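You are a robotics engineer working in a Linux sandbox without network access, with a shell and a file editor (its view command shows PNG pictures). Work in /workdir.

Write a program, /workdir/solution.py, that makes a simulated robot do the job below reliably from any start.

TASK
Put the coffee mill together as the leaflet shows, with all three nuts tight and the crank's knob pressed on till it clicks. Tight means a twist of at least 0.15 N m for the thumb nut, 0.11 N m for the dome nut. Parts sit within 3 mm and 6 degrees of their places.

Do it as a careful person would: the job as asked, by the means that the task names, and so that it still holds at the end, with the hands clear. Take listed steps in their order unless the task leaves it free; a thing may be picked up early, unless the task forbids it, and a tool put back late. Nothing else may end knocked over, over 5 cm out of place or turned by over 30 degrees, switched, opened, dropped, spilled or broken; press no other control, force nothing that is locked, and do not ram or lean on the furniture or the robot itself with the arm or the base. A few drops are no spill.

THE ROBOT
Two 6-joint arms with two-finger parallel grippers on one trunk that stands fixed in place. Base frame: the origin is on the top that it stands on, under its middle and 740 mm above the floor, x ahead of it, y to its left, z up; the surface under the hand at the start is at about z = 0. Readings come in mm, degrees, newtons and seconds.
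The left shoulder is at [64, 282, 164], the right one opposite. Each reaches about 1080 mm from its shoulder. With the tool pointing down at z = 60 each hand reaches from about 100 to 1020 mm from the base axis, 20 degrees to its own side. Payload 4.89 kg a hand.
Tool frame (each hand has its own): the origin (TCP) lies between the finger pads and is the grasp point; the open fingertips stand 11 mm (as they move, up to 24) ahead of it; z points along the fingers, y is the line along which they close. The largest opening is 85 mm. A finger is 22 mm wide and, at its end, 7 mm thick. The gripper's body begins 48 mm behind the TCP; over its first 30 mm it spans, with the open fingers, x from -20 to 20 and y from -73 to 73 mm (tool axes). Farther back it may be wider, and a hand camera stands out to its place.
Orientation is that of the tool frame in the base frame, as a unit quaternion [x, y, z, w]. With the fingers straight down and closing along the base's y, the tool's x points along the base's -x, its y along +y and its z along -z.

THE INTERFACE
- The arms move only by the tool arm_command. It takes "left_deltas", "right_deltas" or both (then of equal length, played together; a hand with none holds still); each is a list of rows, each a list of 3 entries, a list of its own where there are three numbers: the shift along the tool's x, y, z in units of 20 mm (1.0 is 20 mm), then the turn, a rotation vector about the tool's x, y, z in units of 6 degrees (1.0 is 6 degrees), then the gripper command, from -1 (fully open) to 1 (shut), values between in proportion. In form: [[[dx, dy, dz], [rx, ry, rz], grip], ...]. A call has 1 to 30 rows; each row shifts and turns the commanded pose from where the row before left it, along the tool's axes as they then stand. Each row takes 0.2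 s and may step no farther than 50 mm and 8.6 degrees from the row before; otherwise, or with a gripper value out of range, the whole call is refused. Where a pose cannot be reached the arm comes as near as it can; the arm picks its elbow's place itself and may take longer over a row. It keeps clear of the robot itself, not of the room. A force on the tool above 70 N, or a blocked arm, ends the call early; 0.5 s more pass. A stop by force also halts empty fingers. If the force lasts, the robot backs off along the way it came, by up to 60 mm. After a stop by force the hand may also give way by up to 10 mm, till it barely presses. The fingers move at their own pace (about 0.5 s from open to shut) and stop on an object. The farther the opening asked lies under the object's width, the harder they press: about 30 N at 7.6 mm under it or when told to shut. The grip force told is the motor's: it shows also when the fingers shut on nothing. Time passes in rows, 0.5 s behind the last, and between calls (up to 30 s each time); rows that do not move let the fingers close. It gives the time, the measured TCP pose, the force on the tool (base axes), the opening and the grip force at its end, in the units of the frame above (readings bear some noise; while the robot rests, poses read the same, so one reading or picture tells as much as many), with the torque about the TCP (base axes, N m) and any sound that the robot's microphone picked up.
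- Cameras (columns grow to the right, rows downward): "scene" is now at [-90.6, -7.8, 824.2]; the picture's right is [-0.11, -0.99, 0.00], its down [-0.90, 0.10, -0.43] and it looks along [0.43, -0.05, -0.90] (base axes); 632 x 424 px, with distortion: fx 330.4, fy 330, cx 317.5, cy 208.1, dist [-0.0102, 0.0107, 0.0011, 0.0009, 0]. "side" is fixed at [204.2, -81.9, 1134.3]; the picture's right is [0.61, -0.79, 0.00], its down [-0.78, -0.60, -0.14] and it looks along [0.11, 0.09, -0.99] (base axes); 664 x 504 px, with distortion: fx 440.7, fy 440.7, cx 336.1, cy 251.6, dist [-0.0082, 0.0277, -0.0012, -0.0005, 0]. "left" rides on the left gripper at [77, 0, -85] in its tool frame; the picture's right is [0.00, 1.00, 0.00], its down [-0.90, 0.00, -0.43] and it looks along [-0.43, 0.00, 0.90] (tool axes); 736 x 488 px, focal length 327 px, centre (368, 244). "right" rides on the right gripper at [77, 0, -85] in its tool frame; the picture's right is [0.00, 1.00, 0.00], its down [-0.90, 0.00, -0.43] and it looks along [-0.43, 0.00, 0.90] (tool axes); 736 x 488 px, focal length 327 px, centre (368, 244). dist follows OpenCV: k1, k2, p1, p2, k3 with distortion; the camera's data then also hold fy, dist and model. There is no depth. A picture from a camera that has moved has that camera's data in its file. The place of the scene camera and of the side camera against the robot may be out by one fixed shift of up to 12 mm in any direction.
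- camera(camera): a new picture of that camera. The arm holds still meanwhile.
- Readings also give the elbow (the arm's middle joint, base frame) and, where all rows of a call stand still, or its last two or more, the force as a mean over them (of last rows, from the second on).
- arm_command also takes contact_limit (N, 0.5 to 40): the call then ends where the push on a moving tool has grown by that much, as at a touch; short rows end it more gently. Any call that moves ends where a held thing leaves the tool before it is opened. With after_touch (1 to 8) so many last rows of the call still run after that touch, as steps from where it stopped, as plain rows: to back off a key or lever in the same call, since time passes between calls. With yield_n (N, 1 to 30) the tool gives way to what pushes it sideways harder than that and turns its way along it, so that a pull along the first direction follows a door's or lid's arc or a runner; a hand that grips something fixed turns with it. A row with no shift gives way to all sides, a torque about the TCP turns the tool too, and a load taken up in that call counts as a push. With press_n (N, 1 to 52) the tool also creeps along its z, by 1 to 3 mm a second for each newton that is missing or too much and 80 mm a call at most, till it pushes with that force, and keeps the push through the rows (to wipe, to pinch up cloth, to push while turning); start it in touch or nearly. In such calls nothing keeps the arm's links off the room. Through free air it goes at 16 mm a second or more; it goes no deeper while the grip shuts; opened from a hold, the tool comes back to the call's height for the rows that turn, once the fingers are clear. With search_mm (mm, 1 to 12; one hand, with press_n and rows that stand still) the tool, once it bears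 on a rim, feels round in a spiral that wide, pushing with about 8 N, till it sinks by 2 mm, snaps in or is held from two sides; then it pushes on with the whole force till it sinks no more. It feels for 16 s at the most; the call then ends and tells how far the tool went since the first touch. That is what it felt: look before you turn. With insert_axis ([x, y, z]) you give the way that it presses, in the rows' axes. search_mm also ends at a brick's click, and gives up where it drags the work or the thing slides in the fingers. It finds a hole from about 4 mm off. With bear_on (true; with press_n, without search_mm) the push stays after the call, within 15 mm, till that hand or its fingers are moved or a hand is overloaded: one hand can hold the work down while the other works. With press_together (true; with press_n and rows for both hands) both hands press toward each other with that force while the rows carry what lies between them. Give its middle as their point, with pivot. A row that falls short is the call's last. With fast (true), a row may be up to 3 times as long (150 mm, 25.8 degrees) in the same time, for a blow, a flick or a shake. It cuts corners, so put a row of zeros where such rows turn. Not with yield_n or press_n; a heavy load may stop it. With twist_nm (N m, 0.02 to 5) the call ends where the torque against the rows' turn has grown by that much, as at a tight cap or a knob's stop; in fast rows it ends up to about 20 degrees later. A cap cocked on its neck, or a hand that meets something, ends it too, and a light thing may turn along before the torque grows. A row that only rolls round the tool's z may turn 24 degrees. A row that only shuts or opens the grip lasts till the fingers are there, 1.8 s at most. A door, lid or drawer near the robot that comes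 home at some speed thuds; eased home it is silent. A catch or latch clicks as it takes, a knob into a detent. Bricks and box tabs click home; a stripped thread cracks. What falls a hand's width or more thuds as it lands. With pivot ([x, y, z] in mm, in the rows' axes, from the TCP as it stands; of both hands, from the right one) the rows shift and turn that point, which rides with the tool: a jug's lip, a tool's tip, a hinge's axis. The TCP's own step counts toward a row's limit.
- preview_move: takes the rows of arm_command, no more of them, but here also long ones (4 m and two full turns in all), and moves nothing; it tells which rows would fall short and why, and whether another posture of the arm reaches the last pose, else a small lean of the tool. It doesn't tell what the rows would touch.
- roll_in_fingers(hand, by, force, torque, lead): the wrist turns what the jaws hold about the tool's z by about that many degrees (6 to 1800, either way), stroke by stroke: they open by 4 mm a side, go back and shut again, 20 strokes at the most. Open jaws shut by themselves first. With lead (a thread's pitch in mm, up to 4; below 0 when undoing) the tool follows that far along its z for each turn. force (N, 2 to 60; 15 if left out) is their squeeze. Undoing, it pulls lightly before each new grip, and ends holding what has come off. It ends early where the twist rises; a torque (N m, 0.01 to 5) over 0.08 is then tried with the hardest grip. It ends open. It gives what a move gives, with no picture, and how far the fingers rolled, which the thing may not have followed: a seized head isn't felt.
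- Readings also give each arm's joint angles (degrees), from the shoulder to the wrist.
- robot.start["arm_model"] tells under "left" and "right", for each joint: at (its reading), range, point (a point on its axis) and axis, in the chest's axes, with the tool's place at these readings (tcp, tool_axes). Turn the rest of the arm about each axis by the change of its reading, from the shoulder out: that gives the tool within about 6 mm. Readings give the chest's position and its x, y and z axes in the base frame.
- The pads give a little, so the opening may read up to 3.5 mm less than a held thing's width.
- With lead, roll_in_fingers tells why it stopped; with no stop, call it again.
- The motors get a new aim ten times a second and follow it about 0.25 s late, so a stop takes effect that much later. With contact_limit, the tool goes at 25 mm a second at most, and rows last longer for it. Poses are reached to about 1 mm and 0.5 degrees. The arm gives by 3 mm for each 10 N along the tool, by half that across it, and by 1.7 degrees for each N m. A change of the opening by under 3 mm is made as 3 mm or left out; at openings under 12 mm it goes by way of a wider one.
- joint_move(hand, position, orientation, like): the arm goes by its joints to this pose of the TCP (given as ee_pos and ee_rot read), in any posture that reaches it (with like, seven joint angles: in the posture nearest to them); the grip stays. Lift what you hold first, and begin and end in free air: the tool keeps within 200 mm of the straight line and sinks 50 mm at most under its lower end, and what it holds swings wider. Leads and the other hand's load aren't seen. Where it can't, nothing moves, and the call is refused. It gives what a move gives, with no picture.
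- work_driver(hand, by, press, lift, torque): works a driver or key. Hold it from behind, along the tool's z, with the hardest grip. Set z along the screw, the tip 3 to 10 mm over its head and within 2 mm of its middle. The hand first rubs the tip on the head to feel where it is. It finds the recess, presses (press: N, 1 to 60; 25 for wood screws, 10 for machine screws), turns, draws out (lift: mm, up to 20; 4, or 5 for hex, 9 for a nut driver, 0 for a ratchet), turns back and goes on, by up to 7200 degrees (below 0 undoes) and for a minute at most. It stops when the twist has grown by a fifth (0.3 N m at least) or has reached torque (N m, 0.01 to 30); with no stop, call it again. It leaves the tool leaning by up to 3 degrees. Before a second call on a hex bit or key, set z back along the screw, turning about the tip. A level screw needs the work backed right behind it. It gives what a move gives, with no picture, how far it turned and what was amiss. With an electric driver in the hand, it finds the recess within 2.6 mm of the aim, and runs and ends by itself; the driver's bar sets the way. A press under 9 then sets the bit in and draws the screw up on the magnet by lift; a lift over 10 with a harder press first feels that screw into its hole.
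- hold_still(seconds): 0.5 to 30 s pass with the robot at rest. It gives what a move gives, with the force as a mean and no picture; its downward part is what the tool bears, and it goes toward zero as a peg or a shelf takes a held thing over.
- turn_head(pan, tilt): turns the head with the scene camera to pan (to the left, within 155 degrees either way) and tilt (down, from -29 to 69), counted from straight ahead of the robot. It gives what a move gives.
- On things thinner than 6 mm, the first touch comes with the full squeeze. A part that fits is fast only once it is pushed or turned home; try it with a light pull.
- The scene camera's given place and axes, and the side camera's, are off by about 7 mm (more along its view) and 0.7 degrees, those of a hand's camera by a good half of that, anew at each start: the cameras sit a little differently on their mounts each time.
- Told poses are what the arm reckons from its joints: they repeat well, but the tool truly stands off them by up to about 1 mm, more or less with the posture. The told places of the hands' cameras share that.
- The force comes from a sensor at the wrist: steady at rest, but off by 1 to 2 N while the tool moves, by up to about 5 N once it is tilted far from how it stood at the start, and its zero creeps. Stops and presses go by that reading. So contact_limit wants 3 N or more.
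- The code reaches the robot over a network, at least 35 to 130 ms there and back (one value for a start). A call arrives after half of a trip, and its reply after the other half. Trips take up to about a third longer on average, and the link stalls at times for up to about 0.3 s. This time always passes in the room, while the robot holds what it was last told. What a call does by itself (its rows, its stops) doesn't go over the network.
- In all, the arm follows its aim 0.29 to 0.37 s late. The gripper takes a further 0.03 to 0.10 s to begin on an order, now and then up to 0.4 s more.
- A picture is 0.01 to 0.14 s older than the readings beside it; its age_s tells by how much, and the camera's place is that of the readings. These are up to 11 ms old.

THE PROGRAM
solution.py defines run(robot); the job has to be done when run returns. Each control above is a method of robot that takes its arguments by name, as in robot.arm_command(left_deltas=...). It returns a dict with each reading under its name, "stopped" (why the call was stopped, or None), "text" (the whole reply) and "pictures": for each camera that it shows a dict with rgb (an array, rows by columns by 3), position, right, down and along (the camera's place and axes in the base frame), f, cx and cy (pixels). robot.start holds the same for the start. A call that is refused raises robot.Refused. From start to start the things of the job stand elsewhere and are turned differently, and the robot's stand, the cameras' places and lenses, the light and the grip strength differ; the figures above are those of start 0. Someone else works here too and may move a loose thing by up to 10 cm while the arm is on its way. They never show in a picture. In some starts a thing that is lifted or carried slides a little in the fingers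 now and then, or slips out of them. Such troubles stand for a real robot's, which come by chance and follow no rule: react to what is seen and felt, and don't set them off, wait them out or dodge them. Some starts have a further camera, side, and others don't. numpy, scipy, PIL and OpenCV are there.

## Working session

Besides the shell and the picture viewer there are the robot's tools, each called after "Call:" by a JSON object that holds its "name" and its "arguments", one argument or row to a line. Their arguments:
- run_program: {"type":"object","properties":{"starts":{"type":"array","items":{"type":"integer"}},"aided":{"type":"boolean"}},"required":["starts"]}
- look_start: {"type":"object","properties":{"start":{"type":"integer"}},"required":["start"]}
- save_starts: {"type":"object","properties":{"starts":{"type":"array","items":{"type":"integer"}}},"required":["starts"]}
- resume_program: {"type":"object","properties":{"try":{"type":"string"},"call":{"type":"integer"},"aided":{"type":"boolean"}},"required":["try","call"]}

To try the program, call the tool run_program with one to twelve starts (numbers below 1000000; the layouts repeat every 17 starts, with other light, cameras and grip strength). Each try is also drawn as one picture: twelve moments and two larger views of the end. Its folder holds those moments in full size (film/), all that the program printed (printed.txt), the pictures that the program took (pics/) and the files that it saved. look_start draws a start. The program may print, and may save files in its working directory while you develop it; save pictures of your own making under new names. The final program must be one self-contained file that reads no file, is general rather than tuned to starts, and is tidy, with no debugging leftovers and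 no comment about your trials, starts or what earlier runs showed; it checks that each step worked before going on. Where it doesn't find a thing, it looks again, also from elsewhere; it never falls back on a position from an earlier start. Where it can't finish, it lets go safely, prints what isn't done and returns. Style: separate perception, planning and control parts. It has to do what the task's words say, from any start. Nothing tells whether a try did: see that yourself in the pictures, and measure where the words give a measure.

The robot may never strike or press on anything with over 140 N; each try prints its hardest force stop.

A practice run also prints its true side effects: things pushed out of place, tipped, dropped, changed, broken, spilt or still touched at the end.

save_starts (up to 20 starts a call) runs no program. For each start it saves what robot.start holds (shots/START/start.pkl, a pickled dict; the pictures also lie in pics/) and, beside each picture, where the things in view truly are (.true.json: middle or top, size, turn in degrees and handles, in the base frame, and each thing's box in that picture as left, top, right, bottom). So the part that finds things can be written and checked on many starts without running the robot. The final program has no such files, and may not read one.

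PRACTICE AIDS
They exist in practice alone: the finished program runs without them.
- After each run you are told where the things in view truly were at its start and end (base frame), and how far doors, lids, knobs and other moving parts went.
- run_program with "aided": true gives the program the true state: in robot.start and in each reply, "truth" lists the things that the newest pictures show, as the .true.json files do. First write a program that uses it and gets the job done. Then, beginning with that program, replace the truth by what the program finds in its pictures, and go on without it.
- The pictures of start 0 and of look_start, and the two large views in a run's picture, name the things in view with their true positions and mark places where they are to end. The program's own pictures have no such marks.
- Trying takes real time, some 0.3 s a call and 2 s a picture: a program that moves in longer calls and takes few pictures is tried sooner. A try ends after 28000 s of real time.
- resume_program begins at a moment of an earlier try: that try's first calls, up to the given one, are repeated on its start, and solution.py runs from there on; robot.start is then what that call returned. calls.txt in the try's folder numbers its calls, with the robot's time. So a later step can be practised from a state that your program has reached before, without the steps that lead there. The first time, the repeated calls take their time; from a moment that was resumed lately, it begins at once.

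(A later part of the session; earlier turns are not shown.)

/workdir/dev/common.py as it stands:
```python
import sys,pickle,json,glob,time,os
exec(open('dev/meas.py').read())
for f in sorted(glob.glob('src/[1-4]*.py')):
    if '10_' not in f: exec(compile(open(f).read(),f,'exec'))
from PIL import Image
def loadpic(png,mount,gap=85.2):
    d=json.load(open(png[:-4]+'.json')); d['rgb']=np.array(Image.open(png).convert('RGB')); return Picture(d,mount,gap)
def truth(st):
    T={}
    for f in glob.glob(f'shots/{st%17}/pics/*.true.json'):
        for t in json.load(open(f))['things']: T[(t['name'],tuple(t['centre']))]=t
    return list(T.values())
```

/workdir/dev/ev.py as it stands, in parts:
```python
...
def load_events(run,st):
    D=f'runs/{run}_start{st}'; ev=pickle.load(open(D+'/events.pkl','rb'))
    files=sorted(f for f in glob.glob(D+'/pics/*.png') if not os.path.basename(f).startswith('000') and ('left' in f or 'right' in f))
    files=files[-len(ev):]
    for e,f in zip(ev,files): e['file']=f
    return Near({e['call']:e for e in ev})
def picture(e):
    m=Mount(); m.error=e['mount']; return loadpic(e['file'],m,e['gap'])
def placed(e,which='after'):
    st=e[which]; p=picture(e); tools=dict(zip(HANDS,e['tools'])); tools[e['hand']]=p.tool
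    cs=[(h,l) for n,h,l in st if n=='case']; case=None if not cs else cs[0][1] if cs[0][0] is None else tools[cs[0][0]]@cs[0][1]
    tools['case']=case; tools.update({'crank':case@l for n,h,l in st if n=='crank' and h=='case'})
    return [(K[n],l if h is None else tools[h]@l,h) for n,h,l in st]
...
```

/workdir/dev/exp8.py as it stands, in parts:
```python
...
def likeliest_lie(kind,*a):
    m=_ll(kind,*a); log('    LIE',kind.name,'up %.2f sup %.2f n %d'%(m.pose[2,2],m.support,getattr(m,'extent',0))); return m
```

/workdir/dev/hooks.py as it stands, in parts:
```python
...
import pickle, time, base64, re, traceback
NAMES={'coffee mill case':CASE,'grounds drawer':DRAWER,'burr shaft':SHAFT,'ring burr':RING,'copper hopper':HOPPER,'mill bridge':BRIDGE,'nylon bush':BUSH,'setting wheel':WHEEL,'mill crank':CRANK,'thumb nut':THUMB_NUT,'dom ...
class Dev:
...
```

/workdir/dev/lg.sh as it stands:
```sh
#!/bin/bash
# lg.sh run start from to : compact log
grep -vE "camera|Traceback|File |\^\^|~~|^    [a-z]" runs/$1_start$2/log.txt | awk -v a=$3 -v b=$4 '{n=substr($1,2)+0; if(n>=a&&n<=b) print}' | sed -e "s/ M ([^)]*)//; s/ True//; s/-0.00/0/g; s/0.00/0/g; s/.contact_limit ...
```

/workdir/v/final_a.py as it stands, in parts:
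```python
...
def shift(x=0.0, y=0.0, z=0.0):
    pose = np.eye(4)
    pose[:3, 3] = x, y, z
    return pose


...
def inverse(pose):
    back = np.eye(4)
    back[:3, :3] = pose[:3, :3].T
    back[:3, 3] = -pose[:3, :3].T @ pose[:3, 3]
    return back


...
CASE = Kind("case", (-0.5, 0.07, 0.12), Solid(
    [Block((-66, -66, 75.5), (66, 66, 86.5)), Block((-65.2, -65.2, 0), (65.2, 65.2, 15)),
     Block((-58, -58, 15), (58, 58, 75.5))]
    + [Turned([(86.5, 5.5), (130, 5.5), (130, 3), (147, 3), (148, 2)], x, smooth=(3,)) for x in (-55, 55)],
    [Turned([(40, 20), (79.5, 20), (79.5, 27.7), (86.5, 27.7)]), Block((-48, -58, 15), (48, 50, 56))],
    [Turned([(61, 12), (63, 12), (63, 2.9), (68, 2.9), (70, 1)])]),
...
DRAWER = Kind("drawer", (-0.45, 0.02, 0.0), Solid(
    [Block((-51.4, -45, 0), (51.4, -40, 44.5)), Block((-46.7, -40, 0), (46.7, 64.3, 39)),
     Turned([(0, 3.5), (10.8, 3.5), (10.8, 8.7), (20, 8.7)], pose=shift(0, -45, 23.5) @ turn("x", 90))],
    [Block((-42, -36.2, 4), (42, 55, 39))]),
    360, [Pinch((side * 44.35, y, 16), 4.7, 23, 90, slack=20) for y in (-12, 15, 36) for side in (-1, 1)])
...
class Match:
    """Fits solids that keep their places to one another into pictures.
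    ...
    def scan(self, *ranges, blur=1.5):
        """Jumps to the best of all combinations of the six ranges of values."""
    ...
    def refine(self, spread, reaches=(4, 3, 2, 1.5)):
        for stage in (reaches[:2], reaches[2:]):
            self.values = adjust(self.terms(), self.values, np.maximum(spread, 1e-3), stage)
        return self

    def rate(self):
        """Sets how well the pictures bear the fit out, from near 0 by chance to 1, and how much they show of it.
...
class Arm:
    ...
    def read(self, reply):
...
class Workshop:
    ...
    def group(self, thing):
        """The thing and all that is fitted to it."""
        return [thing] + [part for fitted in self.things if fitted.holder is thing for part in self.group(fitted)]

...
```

View /tmp/m.png

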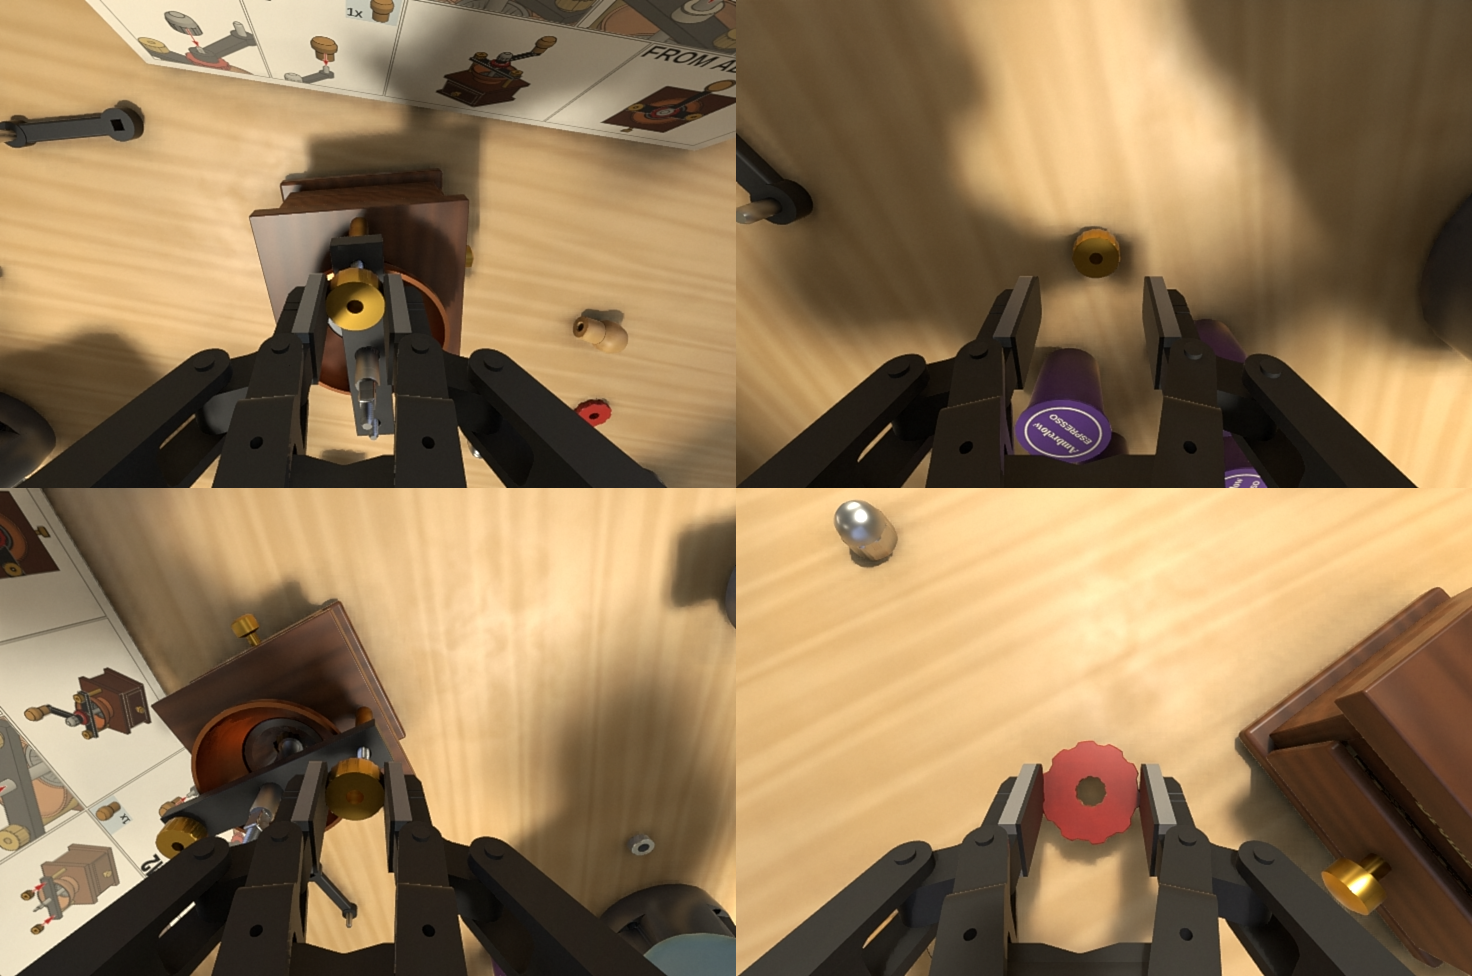

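```bash
cd /workdir; sed -n 1,260p src/40_planning.py
```

```text
# =============================================================================
# Planning
# =============================================================================


class Kinematics:
    """Closed-form kinematics of one arm, elbow up and wrist down."""
    UPPER, FORE, OFFSET, WRIST, TOOL = 425.0, 392.0, 134.0, 100.0, 242.0
    LIMITS = np.array([[-165, 165], [-90, 107], [10, 156], [-60, 265], [22, 158], [-170, 170]], float)

    def __init__(self, start, hand):
        self.side = -1.0 if hand == "left" else 1.0
        self.shoulder = np.add(start["arm_model"][hand]["point"][0], start["chest position"])

    def solve(self, pose):
        """Joint angles for a tool pose, or None where it is out of reach or well beyond the limits."""
        x_axis, z_axis = pose[:3, 0], pose[:3, 2]
        wrist = pose[:3, 3] - self.TOOL * z_axis - self.shoulder
        radius = np.hypot(wrist[0], wrist[1])
        if radius < self.OFFSET + 40:
            return None
        heading = np.arctan2(wrist[1], wrist[0]) - np.arcsin(self.side * self.OFFSET / radius)
        ahead = np.array([np.cos(heading), np.sin(heading), 0.0])
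        across = np.array([-ahead[1], ahead[0], 0.0])
        roll = np.arcsin(np.clip(-self.side * z_axis @ across, -1, 1))
        pitch = np.arctan2(-z_axis @ ahead, -z_axis[2])
        link = np.cos(pitch) * ahead - [0, 0, np.sin(pitch)]
        out, up = (wrist - self.WRIST * link) @ ahead, (wrist - self.WRIST * link)[2]
        bend = (out ** 2 + up ** 2 - self.UPPER ** 2 - self.FORE ** 2) / (2 * self.UPPER * self.FORE)
        if abs(bend) > 1:
            return None
        elbow = np.arccos(bend)
        lift = np.arctan2(out, up) - np.arctan2(self.FORE * np.sin(elbow), self.UPPER + self.FORE * bend)
        spin = np.arctan2(link @ pose[:3, 1], -link @ x_axis)
        nod = lift + elbow - pitch
        joints = np.degrees([self.side * heading, lift, elbow, nod, np.pi / 2 + roll, self.side * spin])
        return joints if self.play(joints) > -8 else None

    def play(self, joints):
        """How far the joint that is nearest to its limit stays inside it."""
        return min((joints - self.LIMITS[:, 0]).min(), (self.LIMITS[:, 1] - joints).min())

    def frames(self, joints):
        """Frames at the shoulder, the elbow, the three joints of the wrist and the tool."""
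        base, lift, elbow, nod, roll, spin = joints
        shoulder = shift(*self.shoulder) @ turn("z", self.side * base)
        fore = shoulder @ turn("y", lift) @ shift(z=self.UPPER) @ turn("y", elbow)
        first = fore @ shift(z=self.FORE) @ turn("y", -nod)
        second = first @ shift(y=self.side * self.OFFSET)
        third = second @ shift(x=self.WRIST) @ turn("x", self.side * (90 - roll)) @ turn("y", 180)
        return shoulder, fore, first, second, third, third @ turn("z", self.side * spin) @ shift(z=self.TOOL)

    def links(self, joints):
        """The arm as capsules, one row each: two ends and a radius.  Rows 0 to 2 are base, shoulder and upper arm."""
        frames = self.frames(joints)
        shoulder, elbow, first, second, third = (frame[:3, 3] for frame in frames[:5])
        out = self.side * frames[0][:3, 1]
        hand = apply(frames[5], [(0, 0, -262), (0, 0, -170), (0, 0, -170), (0, 0, -100), (0, -50, -65), (0, 50, -65),
                                 (0, -47, -40), (0, -47, 3), (0, 47, -40), (0, 47, 3), (-44, 0, -105), (80, 0, -98)])
        ends = np.vstack([shoulder * [1, 1, 0], shoulder, shoulder, shoulder + 150 * out,
                          shoulder + 138 * out, elbow + 138 * out, elbow + 150 * out, elbow,
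                          elbow, first, first, second, second, third, hand])
        return np.c_[ends.reshape(-1, 6), [65, 62, 48, 62, 40, 42, 42, 40, 40, 24, 12, 12, 22]]


def capsule_gap(these, those):
    """The narrowest gap between two sets of capsules."""
    points, radii = beads(these)
    offsets, runs = points[:, None] - those[:, :3], those[:, 3:6] - those[:, :3]
    along = np.clip((offsets * runs).sum(-1) / (runs * runs).sum(-1), 0, 1)
    return (np.linalg.norm(offsets - along[..., None] * runs, axis=-1) - radii[:, None] - those[:, 6]).min()


class Room:
    """How high whatever stands on the table reaches, cell by cell; a hand is clear where it stays above that.

    `shunned` are tool poses at which a grasp has failed before.
    """
    CHART = Chart(1.5, (-150, -720), (780, 720))
    BOOM = np.array([[-5.0, 0, 108, -100, 0, 825, 0]])
    MAST = np.array([[0, 0, 0, 0, 0, 20, 48], [-45, 0, 80, 45, 0, 80, 36], [*BOOM[0, :6], 30]])

    def __init__(self, fixed, things, depth, shunned=()):
        self.heights, self.depth, self.shunned, self.grown = fixed.copy(), depth, shunned, {}
        for thing in things:
            points = apply(thing.pose, thing.kind.solid.skin)
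            np.maximum.at(self.heights, self.CHART.cells(points), points[:, 2].astype(np.float32))

    @classmethod
    def round_robot(cls, heights):
        """Guessed heights of what stands about, with the robot's mast put in and room left under its shoulders."""
        x, y = np.moveaxis(cls.CHART.places, -1, 0)
        mast = np.maximum(48 * (np.hypot(x, y) < 52), 108 * ((np.abs(x) < 74) & (np.abs(y) < 29)))
        ceiling = np.where(np.hypot(x - 60, np.abs(y) - 420) < 222, 90, TALL)
        return np.maximum(np.minimum(heights, ceiling), mast).astype(np.float32)

    def sinks(self, points, margin):
        """How deep each point lies in things that are grown sideways by `margin`."""
        if margin not in self.grown:
            size = 2 * int(round(margin / self.CHART.cell)) + 1
            self.grown[margin] = cv2.dilate(self.heights, cv2.getStructuringElement(cv2.MORPH_ELLIPSE, (size, size)))
        return self.grown[margin][self.CHART.cells(points)] - points[..., 2]

    def crowding(self, tools, gap):
        """For each tool pose a cost that grows as the hand nears something; infinite where it would touch."""
        tools = np.asarray(tools, np.float32)
        points = Gripper.skin(round(gap)) @ tools[:, :3, :3].transpose(0, 2, 1) + tools[:, None, :3, 3]
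        cost = sum(np.minimum((self.sinks(points - [0, 0, drop], wide) > 0).sum(axis=1) ** 0.5 / 12, 1.5) * weight
                   for wide, drop, weight in ((8, 0, 1.0), (20, 0, 0.5)))
        misses = np.linalg.norm(tools[:, None] - np.reshape(self.shunned, (-1, 4, 4)), axis=2)
        failures = ((misses[..., 3] < 14) & (misses[..., :3].max(axis=2) < 0.6)).sum(axis=1)
        touches = (self.sinks(points, 3).max(axis=1) > -0.6) | (points[..., 0].max(axis=1) > self.depth)
        return np.where(touches | (failures > 2), np.inf, cost + 4.0 * failures)


class Reach:
    """Judges the poses of one arm while the other, given by its links, stands still."""

    def __init__(self, kinematics, other, room):
        self.kinematics, self.other, self.room = kinematics, other, room

    def strain(self, joints):
        """A cost that grows as the arm nears the robot, the room or its limits; infinite where it cannot go."""
        if joints is None or self.kinematics.play(joints) < 0:
            return np.inf
        links = self.kinematics.links(joints)
        wrist, radii = beads(links[4:8])
        if (wrist[:, 0] + radii).max() > self.room.depth or self.room.sinks(wrist - [0, 0, 55], 45).max() > 0:
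            return np.inf
        shoulder = np.linspace(links[1, :3], links[1, :3] + 1.13 * (links[1, 3:6] - links[1, :3]), 6)
        if self.room.sinks(shoulder - [0, 0, 66], 45).max() > 0:
            return np.inf
        gap = min(capsule_gap(links[2:], self.other) - 8, capsule_gap(links[5:], links[:3]),
                  capsule_gap(links[3:], Room.BOOM) - 5)
        if gap < 24:
            return np.inf
        return 3 * max(0.0, 1 - (gap - 24) / 30) + max(0.0, 1 - self.kinematics.play(joints) / 12)

    def effort(self, tools):
        """The greatest strain over poses that lie near one another, and the joints at the first."""
        first, worst = self.kinematics.solve(tools[0]), 0.0
        for tool in tools:
            joints = self.kinematics.solve(tool)
            worst = max(worst, self.strain(joints))
            if worst == np.inf or np.abs(joints - first).max() > 90:
                return np.inf, None
        return worst, first

    def stretch(self, tools):
        """How many of these poses the arm can run through from the first on, and the greatest strain on the way."""
        worst, last = 0.0, self.kinematics.solve(tools[0])
        for count, tool in enumerate(tools):
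            joints = self.kinematics.solve(tool)
            if self.strain(joints) == np.inf or np.abs(joints - last).max() > 30:
                return count, worst
            worst, last = max(worst, self.strain(joints)), joints
        return len(tools), worst

    def passable(self, joints, skin, leeway=0.0):
        """Whether the arm, with the points `skin` riding on its tool, has a wide berth in each of these postures.

        Within `leeway` degrees of the first of them it may be cramped.
        """
        for posture in joints:
            points = apply(self.kinematics.frames(posture)[5], skin)
            if self.room.sinks(points, 20).max() > -14 or points[:, 0].max() > self.room.depth:
                return False
            if np.abs(posture - joints[0]).max() >= leeway and self.strain(posture) == np.inf:
                return False
        return True

    def route(self, start, end, skin):
        """Legs from `start` to `end`: straight up, across by the joints, straight down."""
        side, leeway = -self.kinematics.side, 15.0 * (self.strain(self.kinematics.solve(start)) == np.inf)
        places = [(x, side * y, 300) for x, y in ((400, 150), (380, 300), (300, 60), (340, 420))]
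        inward = [[shift(*(place - pose[:3, 3])) @ pose for pose in (start, end)] for place in places]
        detours = ([[]] + [[pose] for pair in inward for pose in pair] + inward
                   + [[tool_pose(place, yaw)] for place in places for yaw in (0, 90, -90)])
        for detour, lift in itertools.product(detours, (0, 40)):
            for height in np.arange(min(start[2, 3], end[2, 3]) + lift, 441, 20):
                stops = [raised(pose, max(lift, height - pose[2, 3])) for pose in [start] + detour + [end]]
                corners = [self.kinematics.solve(pose) for pose in stops]
                if any(corner is None for corner in corners):
                    continue
                joints = np.vstack([np.linspace(a, b, 2 + int(np.abs(b - a).max() / 3))
                                    for a, b in zip(corners, corners[1:])])
                if all(self.passable(some, skin, leeway) for some in (joints[[0, -1, len(joints) // 2]], joints)):
                    return [between(start, stops[0], 48), self.sweep(corners), between(stops[-1], end, 48)]
        return None

    def sweep(self, corners):
        """Tool poses, one row apart, on the way through these postures."""
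        fine = [self.kinematics.frames(joints)[5] for a, b in zip(corners, corners[1:])
                for joints in np.linspace(a, b, 2 + int(np.abs(b - a).max() * 1.5))]
        poses = [fine[0]]
        for pose, following in zip(fine[1:], fine[2:]):
            step = inverse(poses[-1]) @ following
            if np.linalg.norm(step[:3, 3]) > 47 or np.trace(step) - 2 < 2 * np.cos(np.radians(8.2)):
                poses.append(pose)
        return poses[1:] + [fine[-1]]


class Stop:
    """Places to take a part from or to put it, as (pose, cost) pairs, and how the arms can hold it there.

    `way` are shifts in the base frame that the hand has to be able to make from there.
    """

    def __init__(self, places, room, reaches, way=((0, 0, 70),)):
        self.places, self.room, self.reaches = sorted(places, key=lambda place: place[1]), room, reaches
        self.way, self.known = [shift(*step) for step in ((0, 0, 0),) + tuple(way)], {}

    def holds(self, grasp):
        """For each arm that can, the ways to use this grasp here, as (cost, joints, pose of the part)."""
        if grasp not in self.known:
            found = self.known[grasp] = {}
            places = [(pose, cost) for pose, cost in self.places if grasp.suits(pose)][:120]
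            costs = self.room.crowding([pose @ grasp.tool for pose, _ in places], grasp.opening) if places else []
            for cost, k in sorted((a + places[k][1], k) for k, a in enumerate(costs) if a < np.inf):
                for arm, reach in self.reaches.items():
                    if len(found.get(arm, ())) < 24:
                        strain, joints = reach.effort([step @ places[k][0] @ grasp.tool for step in self.way])
                        if strain < np.inf:
                            found.setdefault(arm, []).append((cost + strain, joints, places[k][0]))
        return self.known[grasp]


class Transfer(typing.NamedTuple):
    """A planned pick and place: the arm, its grasp, the part's pose when taken and when set down."""
    cost: float
    arm: object
    grasp: Grasp
    source: np.ndarray
    goal: np.ndarray


def cheapest_transfer(source, target, grasps):
    """The best way from one Stop to another with one of the grasps; None if there is none."""
    best = None
    for grasp in grasps:
        if best is not None and grasp.cost > best.cost - 1.0:
            break
        for arm, picks in source.holds(grasp).items():
            places = target.holds(grasp).get(arm, ())
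            for (first, taking, start), (second, setting, goal) in itertools.product(picks, places):
                travel = np.abs(taking - arm.joints).max() + np.abs(setting - taking).max()
                cost = grasp.cost + first + second + travel / 200 + 0.3 * arm.parked
                if best is None or cost < best.cost:
                    best = Transfer(cost, arm, grasp, start, goal)
    return best


class Errand:
    """Plans the moves of one part while all else stands still.

    `room` holds all else; `spare` also holds the places that are kept free; `near` is where it is wanted.
    """
```

```bash
cd /workdir; cat src/15_gripper.py; sed -n 1,150p src/60_hands.py; cat dev/allfake.sh
```

```text
class Gripper:
    """Shape of a hand in its tool frame, for an opening `gap`."""
    OPEN = 85.2
    CAMERA = np.array([[0.0, -0.9026, -0.4305, 77.0], [1.0, 0.0, 0.0, 0.0],
                       [0.0, -0.4305, 0.9026, -85.0], [0.0, 0.0, 0.0, 1.0]])

    @staticmethod
    def tip(gap):
        """How far the fingertips stand ahead of the TCP."""
        return 11.0 + 0.95 * (np.sqrt(57.15 ** 2 - (gap / 2 - 5.0) ** 2) - 43.04)

    @classmethod
    def fingers(cls, gap):
        """Boxes round the two pads, then round their links and the palm."""
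        tip, face = cls.tip(gap), gap / 2
        spans = [(11, face, face + 7.5, tip - 37.5, tip), (8, face + 7, face + 12, tip - 20, tip - 6),
                 (8, face + 7, face + 17, tip - 40, tip - 20), (14, face + 3, face + 31, tip - 55, tip - 38),
                 (20, max(face, 10), max(face + 31, 46), tip - 68, tip - 48),
                 (20, 10, max(face + 31, 64), -95, tip - 66)]
        return [Block((-x, min(s * a, s * b), z0), (x, max(s * a, s * b), z1))
                for x, a, b, z0, z1 in spans for s in (-1, 1)] + [Block((-20, -32, -80), (20, 32, -48))]

    @classmethod
    @functools.cache
    def skin(cls, gap):
        """Points all over the hand, with its housing and camera."""
        housing = [Block((-38, -22, -140), (38, 22, -76)), Block((-26, -36, -140), (26, 36, -76)),
                   Block((-56, -18, -124), (-33, 18, -80)), Block((58, -18, -120), (100, 18, -77))]
        fingers = cls.fingers(gap)
        return np.vstack([b.skin(4) for b in fingers[:4]] + [b.skin(8) for b in fingers[4:]]
                         + [b.skin(12) for b in housing]).astype(np.float32)


class Pads:
    """The crisp edges of the finger pads, from which a hand camera learns how it sits on its mount."""
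    LINES = np.array([[(-11, 0.11, -36), (-11, 0.10, -7)], [(-6, -0.22, 0), (6, -0.22, 0)],
                      [(9.84, 0.7, -1.16), (9.84, 5.5, -1.16)], [(11, 6.72, -36), (11, 6.72, -7)],
                      [(11, 1.62, -36), (11, 1.62, -7)], [(11, 1.8, -36.8), (11, 6.0, -36.8)]])

    def __init__(self, gap):
        runs = [np.linspace(a, b, max(4, int(np.linalg.norm(b - a)))) for a, b in self.LINES]
        points = np.vstack(runs) + [0, gap / 2, Gripper.tip(gap)]
        tangents = np.vstack([unit(np.gradient(run, axis=0)) for run in runs])
        self.samples = np.vstack([points, points * [1, -1, 1]]), np.vstack([tangents, tangents * [1, -1, 1]])

    def edges(self, eye):
        return self.samples


class Lost(StepFailed):
    """A part is not where it was thought to be; it is marked as astray."""

    def __init__(self, thing, why):
        super().__init__(f"the {thing.kind.name} {why}")
        thing.lose()


class Workshop:
    """Both arms and what is known of the table; moves, takes and sets down parts."""

    def __init__(self, robot):
        self.robot, self.arms = robot, [Arm(robot, hand) for hand in HANDS]
        self.things, self.reserved, self.shunned, self.bumps = [], [], [], 0
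        self.fixed, self.depth = Room.round_robot(TALL), 610.0

    def one(self, kind):
        return next(thing for thing in self.things if thing.kind is kind)

    def other(self, arm):
        return self.arms[arm is self.arms[0]]

    def load(self, arm):
        return next((thing for thing in self.things if thing.holder is arm), None)

    def group(self, thing):
        """The thing and all that is fitted to it."""
        return [thing] + [part for fitted in self.things if fitted.holder is thing for part in self.group(fitted)]

    def scenery(self, without=()):
        return [(thing.kind.solid, thing.pose) for thing in self.things if thing not in without]

    def room(self, without=(), extra=()):
        standing = [thing for thing in self.things if thing not in without and thing.holder not in self.arms]
        return Room(self.fixed, standing + list(extra), self.depth, self.shunned)

    def reaches(self, room):
        """For each arm, what it can reach while the other is parked."""
        parked = {arm: arm.kinematics.links(arm.kinematics.solve(arm.parking)) for arm in self.arms}
        return {arm: Reach(arm.kinematics, parked[self.other(arm)], room) for arm in self.arms}

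    # -- moving ---------------------------------------------------------------

    def travel(self, arm, pose, opening=None, alone=True):
        """Takes the tool to `pose` over everything on the table; if `alone`, the other arm is parked first."""
        other, load = self.other(arm), self.load(arm)
        if alone and not other.parked:
            self.travel(other, other.parking, alone=False)
        gaps = np.linspace(arm.gap, arm.gap if opening is None else opening, 3).round()
        skin = np.vstack([Gripper.skin(gap)[::2] for gap in set(gaps)])
        if load:
            skin = np.vstack([skin, apply(load.local, load.kind.solid.skin[::len(load.kind.solid.skin) // 300])])
        reach = Reach(arm.kinematics, other.kinematics.links(other.joints), self.room())
        for _ in range(2):
            legs = reach.route(arm.aim, pose, skin)
            if legs is None:
                raise StepFailed(f"the {arm.hand} arm has no clear way to {pose[:3, 3].round()}")
            arrived = True
            if opening is not None and abs(opening - arm.opening) > 1:
                if legs[0][-1][2, 3] > arm.aim[2, 3] + 2:
                    arrived = arm.play(legs.pop(0))
                arm.opening = opening if arrived else arm.opening
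            arrived = arrived and arm.play([stop for leg in legs for stop in leg + leg[-1:]] + [pose])
            self.check_hold(arm)
            if arrived:
                return
            if arm.stopped:
                self.bumps += 1
                loose = [thing for thing in self.things if thing.holder is None]
                if loose:
                    nearest = min(loose, key=lambda thing: np.linalg.norm((thing.pose - arm.pose)[:2, 3]))
                    raise Lost(nearest, f"may have been in the {arm.hand} arm's way")
                break
        raise StepFailed(f"the {arm.hand} arm stopped on its way: {arm.stopped or 'it fell short'}")

    def go_to_any(self, options, opening=None):
        """Takes the handiest arm to the best of the (pose, cost) options; returns that arm, None if none can."""
        reaches, found = self.reaches(self.room()), []
        for arm, (pose, cost) in itertools.product(self.arms, options):
            strain, joints = reaches[arm].effort([pose])
            if strain < np.inf and reaches[arm].passable([joints], Gripper.skin(85)[::4]):
                busy = arm.parked + 5 * bool(self.load(arm))
                found.append((cost + strain + busy + np.abs(joints - arm.joints).max() / 200, arm, pose))
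        if not found:
            return None
        _, arm, pose = min(found, key=lambda option: option[0])
        self.travel(arm, pose, None if self.load(arm) else opening)
        return arm

    def choose_parking(self):
        """Lets each arm wait as far out as its shoulder can swing without meeting a part."""
        for arm, reach in self.reaches(self.room()).items():
            arm.parking = arm.berths[max(0, reach.stretch(arm.berths)[0] - 1)]

    def check_hold(self, arm):
        load = self.load(arm)
        if load and arm.gap < max(arm.grasp.width - 6, 0.25 * arm.grasp.width):
            raise Lost(load, "slipped out of the fingers")

    # -- measuring ------------------------------------------------------------

    def spot(self, thing, pictures, within=8.0):
        """Measures a thing that stands on the table, with all that is fitted to it; tells whether it was seen."""
        group = self.group(thing)
        members = [(part.kind.solid, part.pose) for part in group]
        turns = thing.kind.shows_turn(thing.pose)
        span = np.arange(-within, within + 0.1, 1.0)
        match = Match(members, thing.footing, pictures, self.scenery(group))
        match.scan(span, span, 0, 0, 0, np.linspace(-0.8, 0.8, 7) * within if turns else 0)
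        match.refine((2, 2, 0.3 if thing.kind is CASE else 0.1, 0, 0, 2 * turns)).rate()
        seen = match.support > 0.35 and match.share > 0.1
        if seen:
            thing.local = match.pose
        return seen

    def confirm(self, thing, picture):
        """Makes sure from close by that a part lies as it was thought to."""
        if not self.spot(thing, [picture], 12):
            raise Lost(thing, "is no longer in its place")
        if thing.kind in (DRAWER, CRANK):
            others = self.scenery([thing])
            support = Match([(thing.kind.solid, thing.pose)], thing.pose, [picture], others).rate().support
            turned = end_for_end(thing.kind, thing.pose, [picture], others)
            if turned.support > support + 0.08:
                thing.local = turned.pose
                raise StepFailed(f"the {thing.kind.name} lies the other way round")

    def examine(self, thing):
        """Looks at a part that may have tumbled from close by and from two sides, to see how it lies."""
        place, pictures, others = apply(thing.pose, thing.kind.solid.middle)[:2], [], self.scenery([thing])

        def view(away, yaw, lean):
            pose = tool_pose((*place, 10), yaw, lean) @ shift(z=-away)
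            blocked = hidden(apply(thing.pose, thing.kind.solid.skin[::90]), (pose @ Gripper.CAMERA)[:3, 3], others)
            same = sum(max(0.0, 1 - abs(wrap(yaw - tool_yaw(picture.tool))) / 120) for picture in pictures)
            return pose, away / 40 + abs(lean) / 15 + 3 * same + 8 * blocked.mean()

        for _ in range(2 * (len(thing.kind.rests) > 1)):
            arm = self.go_to_any([view(away, yaw, lean) for away in (65, 100, 150) for yaw in range(0, 360, 20)
                                  for lean in (0, 25)], 85)
            pictures += [arm.look()] if arm else []
        if pictures:
            match = likeliest_lie(thing.kind, place, pictures, others)
            if match.support > 0.3:
                thing.local = match.pose

    def in_fingers(self, arm, picture, shape):
        """A match for the held part that moves along the pads, along their closing line and upward."""
#!/bin/bash
cd /workdir; export OMP_NUM_THREADS=1
K=2 timeout 570 python3 dev/fake.py 9 10 11 12 13 14 15 16 > /tmp/o2.txt 2>&1 &
timeout 570 python3 dev/fake.py 0 1 2 3 4 5 6 7 8 > /tmp/o1.txt 2>&1; wait; cat /tmp/o1.txt /tmp/o2.txt | sed 's/The coffee mill is put together./ok/' | tr '\n' ' ' | sed -E 's/   cpu [0-9]+ /&\n/g; s/(t [0-9]+)\.[0-9]+/\1/g'
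```

```bash
cd /workdir; cat dev/ev.py | head -50; cat dev/sub.py | head -30; sed -n 1,60p dev/fake.py; dev/lg.sh 020 34 60 110
```

```text
# ev.py run start call[:kinds] ... -> v/e.png ; overlays of the program's belief after each look
exec(open('dev/common.py').read())
K={k.name:k for k in KINDS}
class Near(dict):
    def __missing__(s,k): return s[min(s,key=lambda c:abs(c-k))]
def load_events(run,st):
    D=f'runs/{run}_start{st}'; ev=pickle.load(open(D+'/events.pkl','rb'))
    files=sorted(f for f in glob.glob(D+'/pics/*.png') if not os.path.basename(f).startswith('000') and ('left' in f or 'right' in f))
    files=files[-len(ev):]
    for e,f in zip(ev,files): e['file']=f
    return Near({e['call']:e for e in ev})
def picture(e):
    m=Mount(); m.error=e['mount']; return loadpic(e['file'],m,e['gap'])
def placed(e,which='after'):
    st=e[which]; p=picture(e); tools=dict(zip(HANDS,e['tools'])); tools[e['hand']]=p.tool
    cs=[(h,l) for n,h,l in st if n=='case']; case=None if not cs else cs[0][1] if cs[0][0] is None else tools[cs[0][0]]@cs[0][1]
    tools['case']=case; tools.update({'crank':case@l for n,h,l in st if n=='crank' and h=='case'})
    return [(K[n],l if h is None else tools[h]@l,h) for n,h,l in st]
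def draw(p,items,scale=2,crop=None,color=(0,255,0),every=2):
    im=cv2.resize(p.rgb,None,fx=scale,fy=scale,interpolation=cv2.INTER_CUBIC)[...,::-1].copy()
    for k,(S,P) in enumerate(items):
        s=Sighting(p,S,P,items[:k]+items[k+1:])
        if len(s.points):
            for u in ((p.pixels(apply(P,s.points))+0.5)*scale-0.5)[::every]: cv2.circle(im,(int(round(u[0])),int(round(u[1]))),1,color,-1)
    if crop: x,y,w,h=[int(c*scale) for c in crop]; im=im[y:y+h,x:x+w]
    return im
if __name__=='__main__':
    ims=[]; crop=eval(os.environ.get('CROP','None')); W,H=(736,488) if crop is None else (int(crop[2]*600/crop[3]),600) if len(sys.argv)<5 else (int(crop[2]*450/crop[3]),450)
    for a in sys.argv[1:]:
        run,st,c=a.split(':')[:3]; e=load_events(run,st)[int(c)]; p=picture(e)
        im=draw(p,[] if a.endswith(':n') else [(k.solid,P) for k,P,h in placed(e,'before' if a.endswith(':b') else 'after')],3 if crop else 2,crop)
        cv2.putText(im,a,(10,40),0,1.2,(0,255,255),2); ims.append(im)
    sheet(ims,min(len(ims),int(os.environ.get('COLS',2))),W,H,'v/e.png')
def sub(f,a,b,n=1):
    s=open(f).read(); assert s.count(a)>=1,(f,a); assert n!=1 or s.count(a)==1,(f,a,s.count(a)); open(f,'w').write(s.replace(a,b))
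# kinematic stand-in for the robot: checks planning and control flow offline
import pickle,sys,time,os
exec(compile(open('/workdir/solution.py').read(),'solution.py','exec'))
import glob,json
def truth_of(st):
    T={}
    for f in glob.glob(f'/workdir/shots/{st%17}/pics/*.true.json'):
        for t in json.load(open(f))['things']: T[(t['name'],tuple(t['centre']))]=t
    T=list(T.values())
    if st==10: T.append(dict(name='setting wheel',centre=[270,-330,4],yaw=0,tilt=0))
    if st==7: [t for t in T if t['name']=='burr shaft'][0]['yaw']=2
    if st==15: T.append(dict(name='crank knob',centre=[250,-400,15],yaw=10,tilt=80))
    return T
class Fake:
    Refused=RuntimeError
    def __init__(s,st):
        s.start=pickle.load(open(f'/workdir/shots/{st}/start.pkl','rb')); s.start['truth']=truth_of(st); s.t=0; s.width={}; s.spins=0; s.snap=False; s.gap={h:85.2 for h in HANDS}; s.pose={}; s.kin={h:Kinematics(s.start,h) for h in HANDS}
        for h in HANDS: s.pose[h]=shift(*s.start[h+'_ee_pos']); s.pose[h][:3,:3]=Rotation.from_quat(s.start[h+'_ee_rot']).as_matrix()
    def reply(s,stopped=None):
        r=dict(time_s=s.t,stopped=stopped,text='heard: snap' if s.snap else '')
        for h in HANDS:
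            q=s.kin[h].solve(s.pose[h]); assert q is not None,('no ik',h,s.pose[h])
            r.update({h+'_ee_pos':s.pose[h][:3,3],h+'_ee_rot':Rotation.from_matrix(s.pose[h][:3,:3]).as_quat(),h+'_contact_force':[0,0,-3*s.t],h+'_moment':[0,0,0],h+'_finger_gap':s.gap[h],h+'_joint angles':np.insert(q,2,0)})
        return r
    def arm_command(s,**kw):
        for h in HANDS:
            rows=kw.get(h+'_deltas',[]); assert len(rows)<=30
            for d,r,g in rows:
                assert np.linalg.norm(d)*20<=50 and np.linalg.norm(r)*6<=(24 if abs(r[0])+abs(r[1])+np.linalg.norm(d)<1e-6 else 8.6) and -1<=g<=1,(d,r,g)
                s.pose[h]=s.pose[h]@twist(np.r_[np.array(d)*20,np.array(r)*6]); s.t+=0.2/(1+('left_deltas' in kw and 'right_deltas' in kw)); s.gap[h]=(1-g)*42.5
                assert s.kin[h].solve(s.pose[h]) is not None,('no ik on way',h,s.pose[h])
                if g==1 and s.width.get(h): s.gap[h]=s.width[h]
                if g<1 and (1-g)*42.5>s.width.get(h,0)+15: s.width[h]=0
        s.snap=kw.get('press_n',0)>20; s.t+=0.75; s.spins+='twist_nm' in kw; return s.reply('twist' if 'twist_nm' in kw and s.spins%6==0 else None)
    def hold_still(s,**kw): return s.reply()
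    def roll_in_fingers(s,hand,**kw): s.t+=30; s.gap[hand]+=8; return {**s.reply(),'text':'torque asked'}
    def camera(s,camera):
        C=s.pose[camera]@Gripper.CAMERA; s.t+=0.65
        return dict(pictures={camera:dict(rgb=np.zeros((488,736,3),np.uint8),f=327.2,cx=368,cy=244,position=C[:3,3],right=C[:3,0],down=C[:3,1],along=C[:3,2])})
def fixed_from_truth(truth,things):
    mask=np.zeros(Room.CHART.shape,np.uint8); x,y=np.moveaxis(Room.CHART.places,-1,0)
    for t in truth:
        if t['name'] in NAMES or t['size'][0]>600 or t['size'][1]>600: continue
        P=flat_pose(*t['centre'][:2],t['yaw']); q=apply(inverse(P),np.dstack([Room.CHART.places,np.zeros(Room.CHART.shape)]))
        mask|=(abs(q[...,0])<t['size'][0]/2)&(abs(q[...,1])<t['size'][1]/2)
    mask|=(abs(y)>540)&(x>290)
    return 1.0-mask,np.ones(mask.shape)
def fake_run(st):
    global bare_share,lintel_contrast
    r=Fake(st); Dev.calls=0; Dev.events=[]; open('log.txt','a').write(f'=========== {st}\n'); true=from_truth(r.start['truth']); rng=np.random.default_rng(st)
    def grip(s,arm,thing,grasp,*a): r.next=grasp.width; return _grip(s,arm,thing,grasp,*a)
    def jaws(a,o):
        if o==0: r.width[a.hand]=r.next
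        return _jaws(a,o)
    Arm.jaws=jaws
    def find(o,kind,known,rest,fitted=(),misses=()):
        if len(Dev.shop.things)==13: return next(t.pose for t in Dev.shop.things if t.kind is kind and t not in known)
        return [t.pose for t in true if t.kind is kind][sum(t.kind is kind for t in known)]
    def spot(s,t,p,within=0): return not(within==12 and rng.random()<float(os.environ.get('LOST',0)))
    def bare_share(p,things,chart):
[60 196s] l 1  pos (226.9 130.9 40.2) F (-0.5 0.1 0.0) gap 4.9
[61 196s]     gauge_gripped drawer None change (0.34 -0.31 0 0 0 0.04) at (186.2 172.4 -0.0) sup 0.69/0.77
[62 202s] l 25  pos (492.9 408.0 65.7) F (0.0 -0.2 -0.5) gap 4.9
[63 202s]     gauge_carried drawer 0.3 change (-0.18 0.04 0.31 0 -0.08 0.11) at (482.9 351.2 25.3) sup 0.74/1.00 0.79/1.00 0.74/1.00
[64 204s] l 7 {cl: 4.0} pos (492.7 408.2 40.0) F (-0.3 -0.2 0.0) gap 4.9 | ROW 7 : touch
[65 205s] l 1  pos (492.7 408.2 40.0) F (0.1 -0.2 -0.1) gap 24.8
[65 205s] TAKE drawer left cost 2.9 lean 20 touch 23.0 yaw -150>150 from (483 351 0) to (220 89 16) cpu 139
[66 212s] l 30  pos (487.9 303.4 89.1) F (0.7 1.0 0.7) gap 24.8
[67 212s]     spot drawer change (-1.40 -0.63 0.11 0 0 -0.24) at (481.5 350.8 0.1) sup 0.82/0.79
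[68 216s] l 12 {cl: 8.0} pos (488.1 302.1 36.8) F (0.7 1.1 0.3) gap 24.8
[69 217s] l 1  pos (488.0 302.1 36.3) F (0.7 0.9 0.7) gap 4.9
[70 217s]     gauge_gripped drawer None change (0.83 0 0.30 -0.02 0 0.05) at (481.8 350.1 0.1) sup 0.81/0.57
[71 222s] l 21  pos (181.2 60.1 58.0) F (1.2 -0.4 -1.3) gap 4.9
[72 222s]     gauge_carried drawer 0.1 change (-0.01 0.05 -0.03 0 0.04 0) at (219.5 88.8 21.8) sup 0.88/0.98 0.89/0.98 0.89/0.98
[72 222s]     spot case change (0.63 -0.40 -0.43 0 0 -0.11) at (340.6 19.6 -0.9) sup 0.73/0.22
[73 224s] l 4 {cl: 5.0} pos (185.6 59.0 51.0) F (0.9 -0.4 -1.3) gap 4.9
[74 227s] l 16 {cl: 7.0} pos (251.1 19.9 50.2) F (-0.2 0.2 -0.6) gap 4.9
[75 228s] l 1  pos (251.1 19.9 50.2) F (0.1 -0.1 -0.7) gap 24.8
[76 230s] l 3  pos (241.6 26.4 89.9) F (1.4 -0.6 -0.6) gap 24.8
[77 231s] l 1  pos (241.6 25.6 130.5) F (0.2 -0.5 -0.8) gap 24.8
[78 233s] l 6  pos (209.1 95.4 123.5) F (0.9 -0.6 -0.3) gap 0.0
[79 233s]     spot case change (-0.23 -0.25 -0.29 0 0 0.21) at (340.4 19.4 -1.2) sup 0.74/0.61
[80 237s] l 15 {cl: 8.0} pos (207.5 96.3 52.7) F (0.6 -0.2 0.0) gap 0.0
[81 241s] l 19 {cl: 10.0} pos (254.2 69.9 54.2) F (-1.2 0.8 -0.4) gap 0.0
[82 243s] l 4  pos (207.6 95.8 123.3) F (0.9 -0.1 -0.3) gap 0.0
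[83 243s]     spot case change (2.98 -1.37 0.34 0 0 -0.10) at (343.4 18.0 -0.8) sup 0.73/0.31
[83 243s] CHECKPOINT drawer
[83 243s] TAKE burr shaft right cost 3.8 lean 0 touch 24.0 yaw -150>-105 from (226 -297 0) to (343 18 61) cpu 141
[84 250s] l 30  pos (422.3 455.4 375.4) F (-0.6 -0.5 -0.7) gap 0.0
[85 252s] l 5  pos (419.9 460.2 379.5) F (0.3 -0.3 0.3) gap 0.0
[86 258s] r 25  pos (225.4 -297.3 160.8) F (1.1 -0.7 0.9) gap 34.3
[87 258s]     spot burr shaft change (0.76 0.23 -0.02 0 0 0) at (226.4 -296.3 0.1) sup 0.65/1.00
[88 262s] r 14 {cl: 8.0} pos (227.3 -296.1 96.0) F (0.5 -0.5 0.6) gap 34.3
[89 263s] r 1  pos (227.2 -296.1 96.1) F (0.0 -0.7 0.9) gap 11.9
[90 263s]     gauge_gripped burr shaft None change (0.81 -0.15 0 0 0 0) at (226.5 -296.2 0.7) sup 0.70/0.83
[91 267s] r 19  pos (343.0 17.7 191.2) F (0.2 -0.9 -1.0) gap 11.9
[92 267s]     gauge_carried burr shaft 0.0 change (-0.06 -0.02 0.03 0 -0.05 0) at (341.8 17.8 95.5) sup 0.58/1.00 0.58/1.00 0.59/1.00
[92 267s]     spot case change (-0.60 0.49 -0.32 0 0 -0.16) at (342.8 18.5 -1.1) sup 0.84/0.73
[93 270s] r 9 {cl: 4.0} pos (343.9 19.1 158.4) F (0.0 0.0 -1.9) gap 11.9 | ROW 9 : touch
[93 270s]     STANDOFF burr shaft 1.5
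[94 271s] r 1  pos (343.9 19.1 158.5) F (0.0 -0.1 0.0) gap 33.9
[95 272s] r 3  pos (343.7 19.0 218.5) F (0.5 -0.2 -0.5) gap 33.9
[96 272s]     spot case change (0.34 0.37 0.16 0 0 0.17) at (343.1 18.9 -1.0) sup 0.71/0.99
[96 272s]     LEAVE burr shaft sup 0.71/0.99 0.52/1.00
[96 272s] CHECKPOINT shaft
[96 272s] TAKE ring burr right cost 6.9 lean 45 touch 13.8 yaw -165>-135 from (191 -398 0) to (380 -425 0) cpu 144
[97 280s] r 19  pos (198.6 -396.1 64.3) F (-0.6 -1.1 -1.3) gap 72.1
[98 280s]     spot ring burr change (-0.94 -0.09 -0.07 0 0 0) at (189.7 -398.5 0.0) sup 0.79/1.00
[99 282s] r 10 {cl: 8.0} pos (199.6 -395.9 24.6) F (-0.6 -1.4 -1.2) gap 72.1
[100 284s] r 1  pos (199.5 -395.9 24.7) F (-0.2 -1.1 -1.3) gap 52.8
[101 284s]     gauge_gripped ring burr None change (1.92 -0.32 -1.90 0 0 0) at (191.7 -397.5 0.9) sup 0.62/0.89
[102 287s] r 11  pos (384.7 -420.1 50.7) F (-1.1 -0.7 -4.0) gap 52.8
[103 287s]     gauge_carried ring burr 0.1 change (-0.09 -0.01 0.02 0 0.03 0) at (378.4 -425.4 26.7) sup 0.69/0.98 0.71/0.97 0.69/0.98
[104 289s] r 7 {cl: 4.0} pos (385.5 -419.5 24.3) F (-0.4 -0.5 -1.6) gap 52.8 | ROW 7 : touch
[105 290s] r 1  pos (385.5 -419.5 24.3) F (-0.2 -1.1 -1.5) gap 72.4
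[105 290s] TAKE ring burr right cost 3.3 lean 21 touch 7.2 yaw 45>60 from (380 -425 0) to (343 19 79) cpu 145
[106 298s] r 30  pos (388.0 -417.0 71.1) F (0.3 -0.4 -1.0) gap 72.4
[107 298s]     spot ring burr change (-0.41 0.22 -0.04 0 0 0) at (380.0 -424.5 -0.0) sup 0.75/1.00
[108 300s] r 10 {cl: 8.0} pos (388.1 -417.6 29.9) F (0.1 -0.6 -0.3) gap 72.4
[109 302s] r 1  pos (388.0 -417.5 30.1) F (-0.3 -0.2 0.3) gap 52.8
[110 302s]     gauge_gripped ring burr None change (-0.43 -0.15 -0.16 0 0 0) at (380.4 -424.8 0.2) sup 0.60/0.94
```

```bash
cd /workdir; cat > dev/drw2.py <<'E'
src=open('dev/ev.py').read().split("if __name__")[0]; exec(src)
import re
for D in sorted(glob.glob('runs/019_*')+glob.glob('runs/020_*')):
    run,st=D[5:8],D.split('start')[1]
    L=open(D+'/log.txt').read(); m=re.search(r'\[(\d+) \d+s\] CHECKPOINT drawer',L)
    if not m: continue
    ev=load_events(run,st); e=ev[int(m.group(1))]; p=picture(e)
    P={k.name:q for k,q,h in placed(e)}
    c=P['case']; d=c@shift(0,-18,15)
    k=Match([(DRAWER.solid,d)],d,[p],[(CASE.solid,c)]).scan(0,np.arange(-60,3.1,1.0),0,0,0,0).refine((0.5,2,0.5,0,0,0.5)).rate()
    ds=[]
    for call,x in sorted(ev.items()):
        if call<e['call'] or not x['truth']: continue
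        T={t['name']:t for t in x['truth']}
        if 'grounds drawer' in T and 'coffee mill case' in T:
            ds.append(np.linalg.norm(np.subtract(T['grounds drawer']['centre'][:2],T['coffee mill case']['centre'][:2])))
    print(run,st,'out %.1f'%(-18-(inverse(c)@k.pose)[1,3]),'sup %.2f'%k.support,'lean %.0f'%np.degrees(np.arccos(-p.tool[2,2])),'true first %.1f median %.1f last %.1f max %.1f'%(ds[0],np.median(ds),ds[-1],max(ds)) if ds else '')
E
python3 dev/drw2.py
```

```text
019 108 out 1.0 sup 0.63 lean 20 true first 19.9 median 19.6 last 19.6 max 19.9
019 113 out 0.8 sup 0.68 lean 20 true first 19.0 median 19.0 last 19.0 max 19.0
019 117 out 1.1 sup 0.68 lean 20 true first 19.6 median 19.6 last 19.6 max 19.6
019 118 out 1.7 sup 0.64 lean 20 true first 19.2 median 19.2 last 19.1 max 19.4
019 120 out 0.8 sup 0.68 lean 20 true first 19.2 median 19.1 last 19.1 max 20.0
019 121 out 0.6 sup 0.66 lean 21 true first 19.7 median 20.1 last 20.1 max 20.1
019 123 out 1.4 sup 0.67 lean 20 true first 19.3 median 22.5 last 22.5 max 22.5
019 133 out 1.6 sup 0.61 lean 20 true first 19.1 median 19.1 last 18.7 max 20.1
020 117 out 1.0 sup 0.67 lean 21 true first 19.0 median 19.0 last 19.0 max 19.9
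020 123 out 1.4 sup 0.62 lean 20 true first 19.0 median 19.7 last 19.7 max 19.7
020 34 out 0.7 sup 0.67 lean 20 true first 19.2 median 19.4 last 19.4 max 20.2
020 35 out 0.8 sup 0.68 lean 20 true first 19.0 median 20.0 last 20.0 max 20.0
020 36 out 1.2 sup 0.55 lean 20 true first 19.6 median 19.6 last 19.4 max 19.6
020 37 out 0.7 sup 0.59 lean 20 true first 19.2 median 19.6 last 19.6 max 19.6
020 39 out 0.7 sup 0.66 lean 20 true first 19.1 median 19.1 last 19.1 max 19.1
020 40 out 0.6 sup 0.66 lean 20 true first 18.7 median 19.4 last 19.4 max 19.6
020 41 out 1.8 sup 0.62 lean 20 true first 19.0 median 19.0 last 20.0 max 20.0
020 42 out 1.2 sup 0.57 lean 20 true first 19.0 median 19.0 last 19.0 max 19.0
020 43 out 0.7 sup 0.74 lean 20 true first 19.0 median 19.2 last 19.2 max 19.2
020 45 out 0.8 sup 0.67 lean 20 true first 19.0 median 20.0 last 20.0 max 20.0
```

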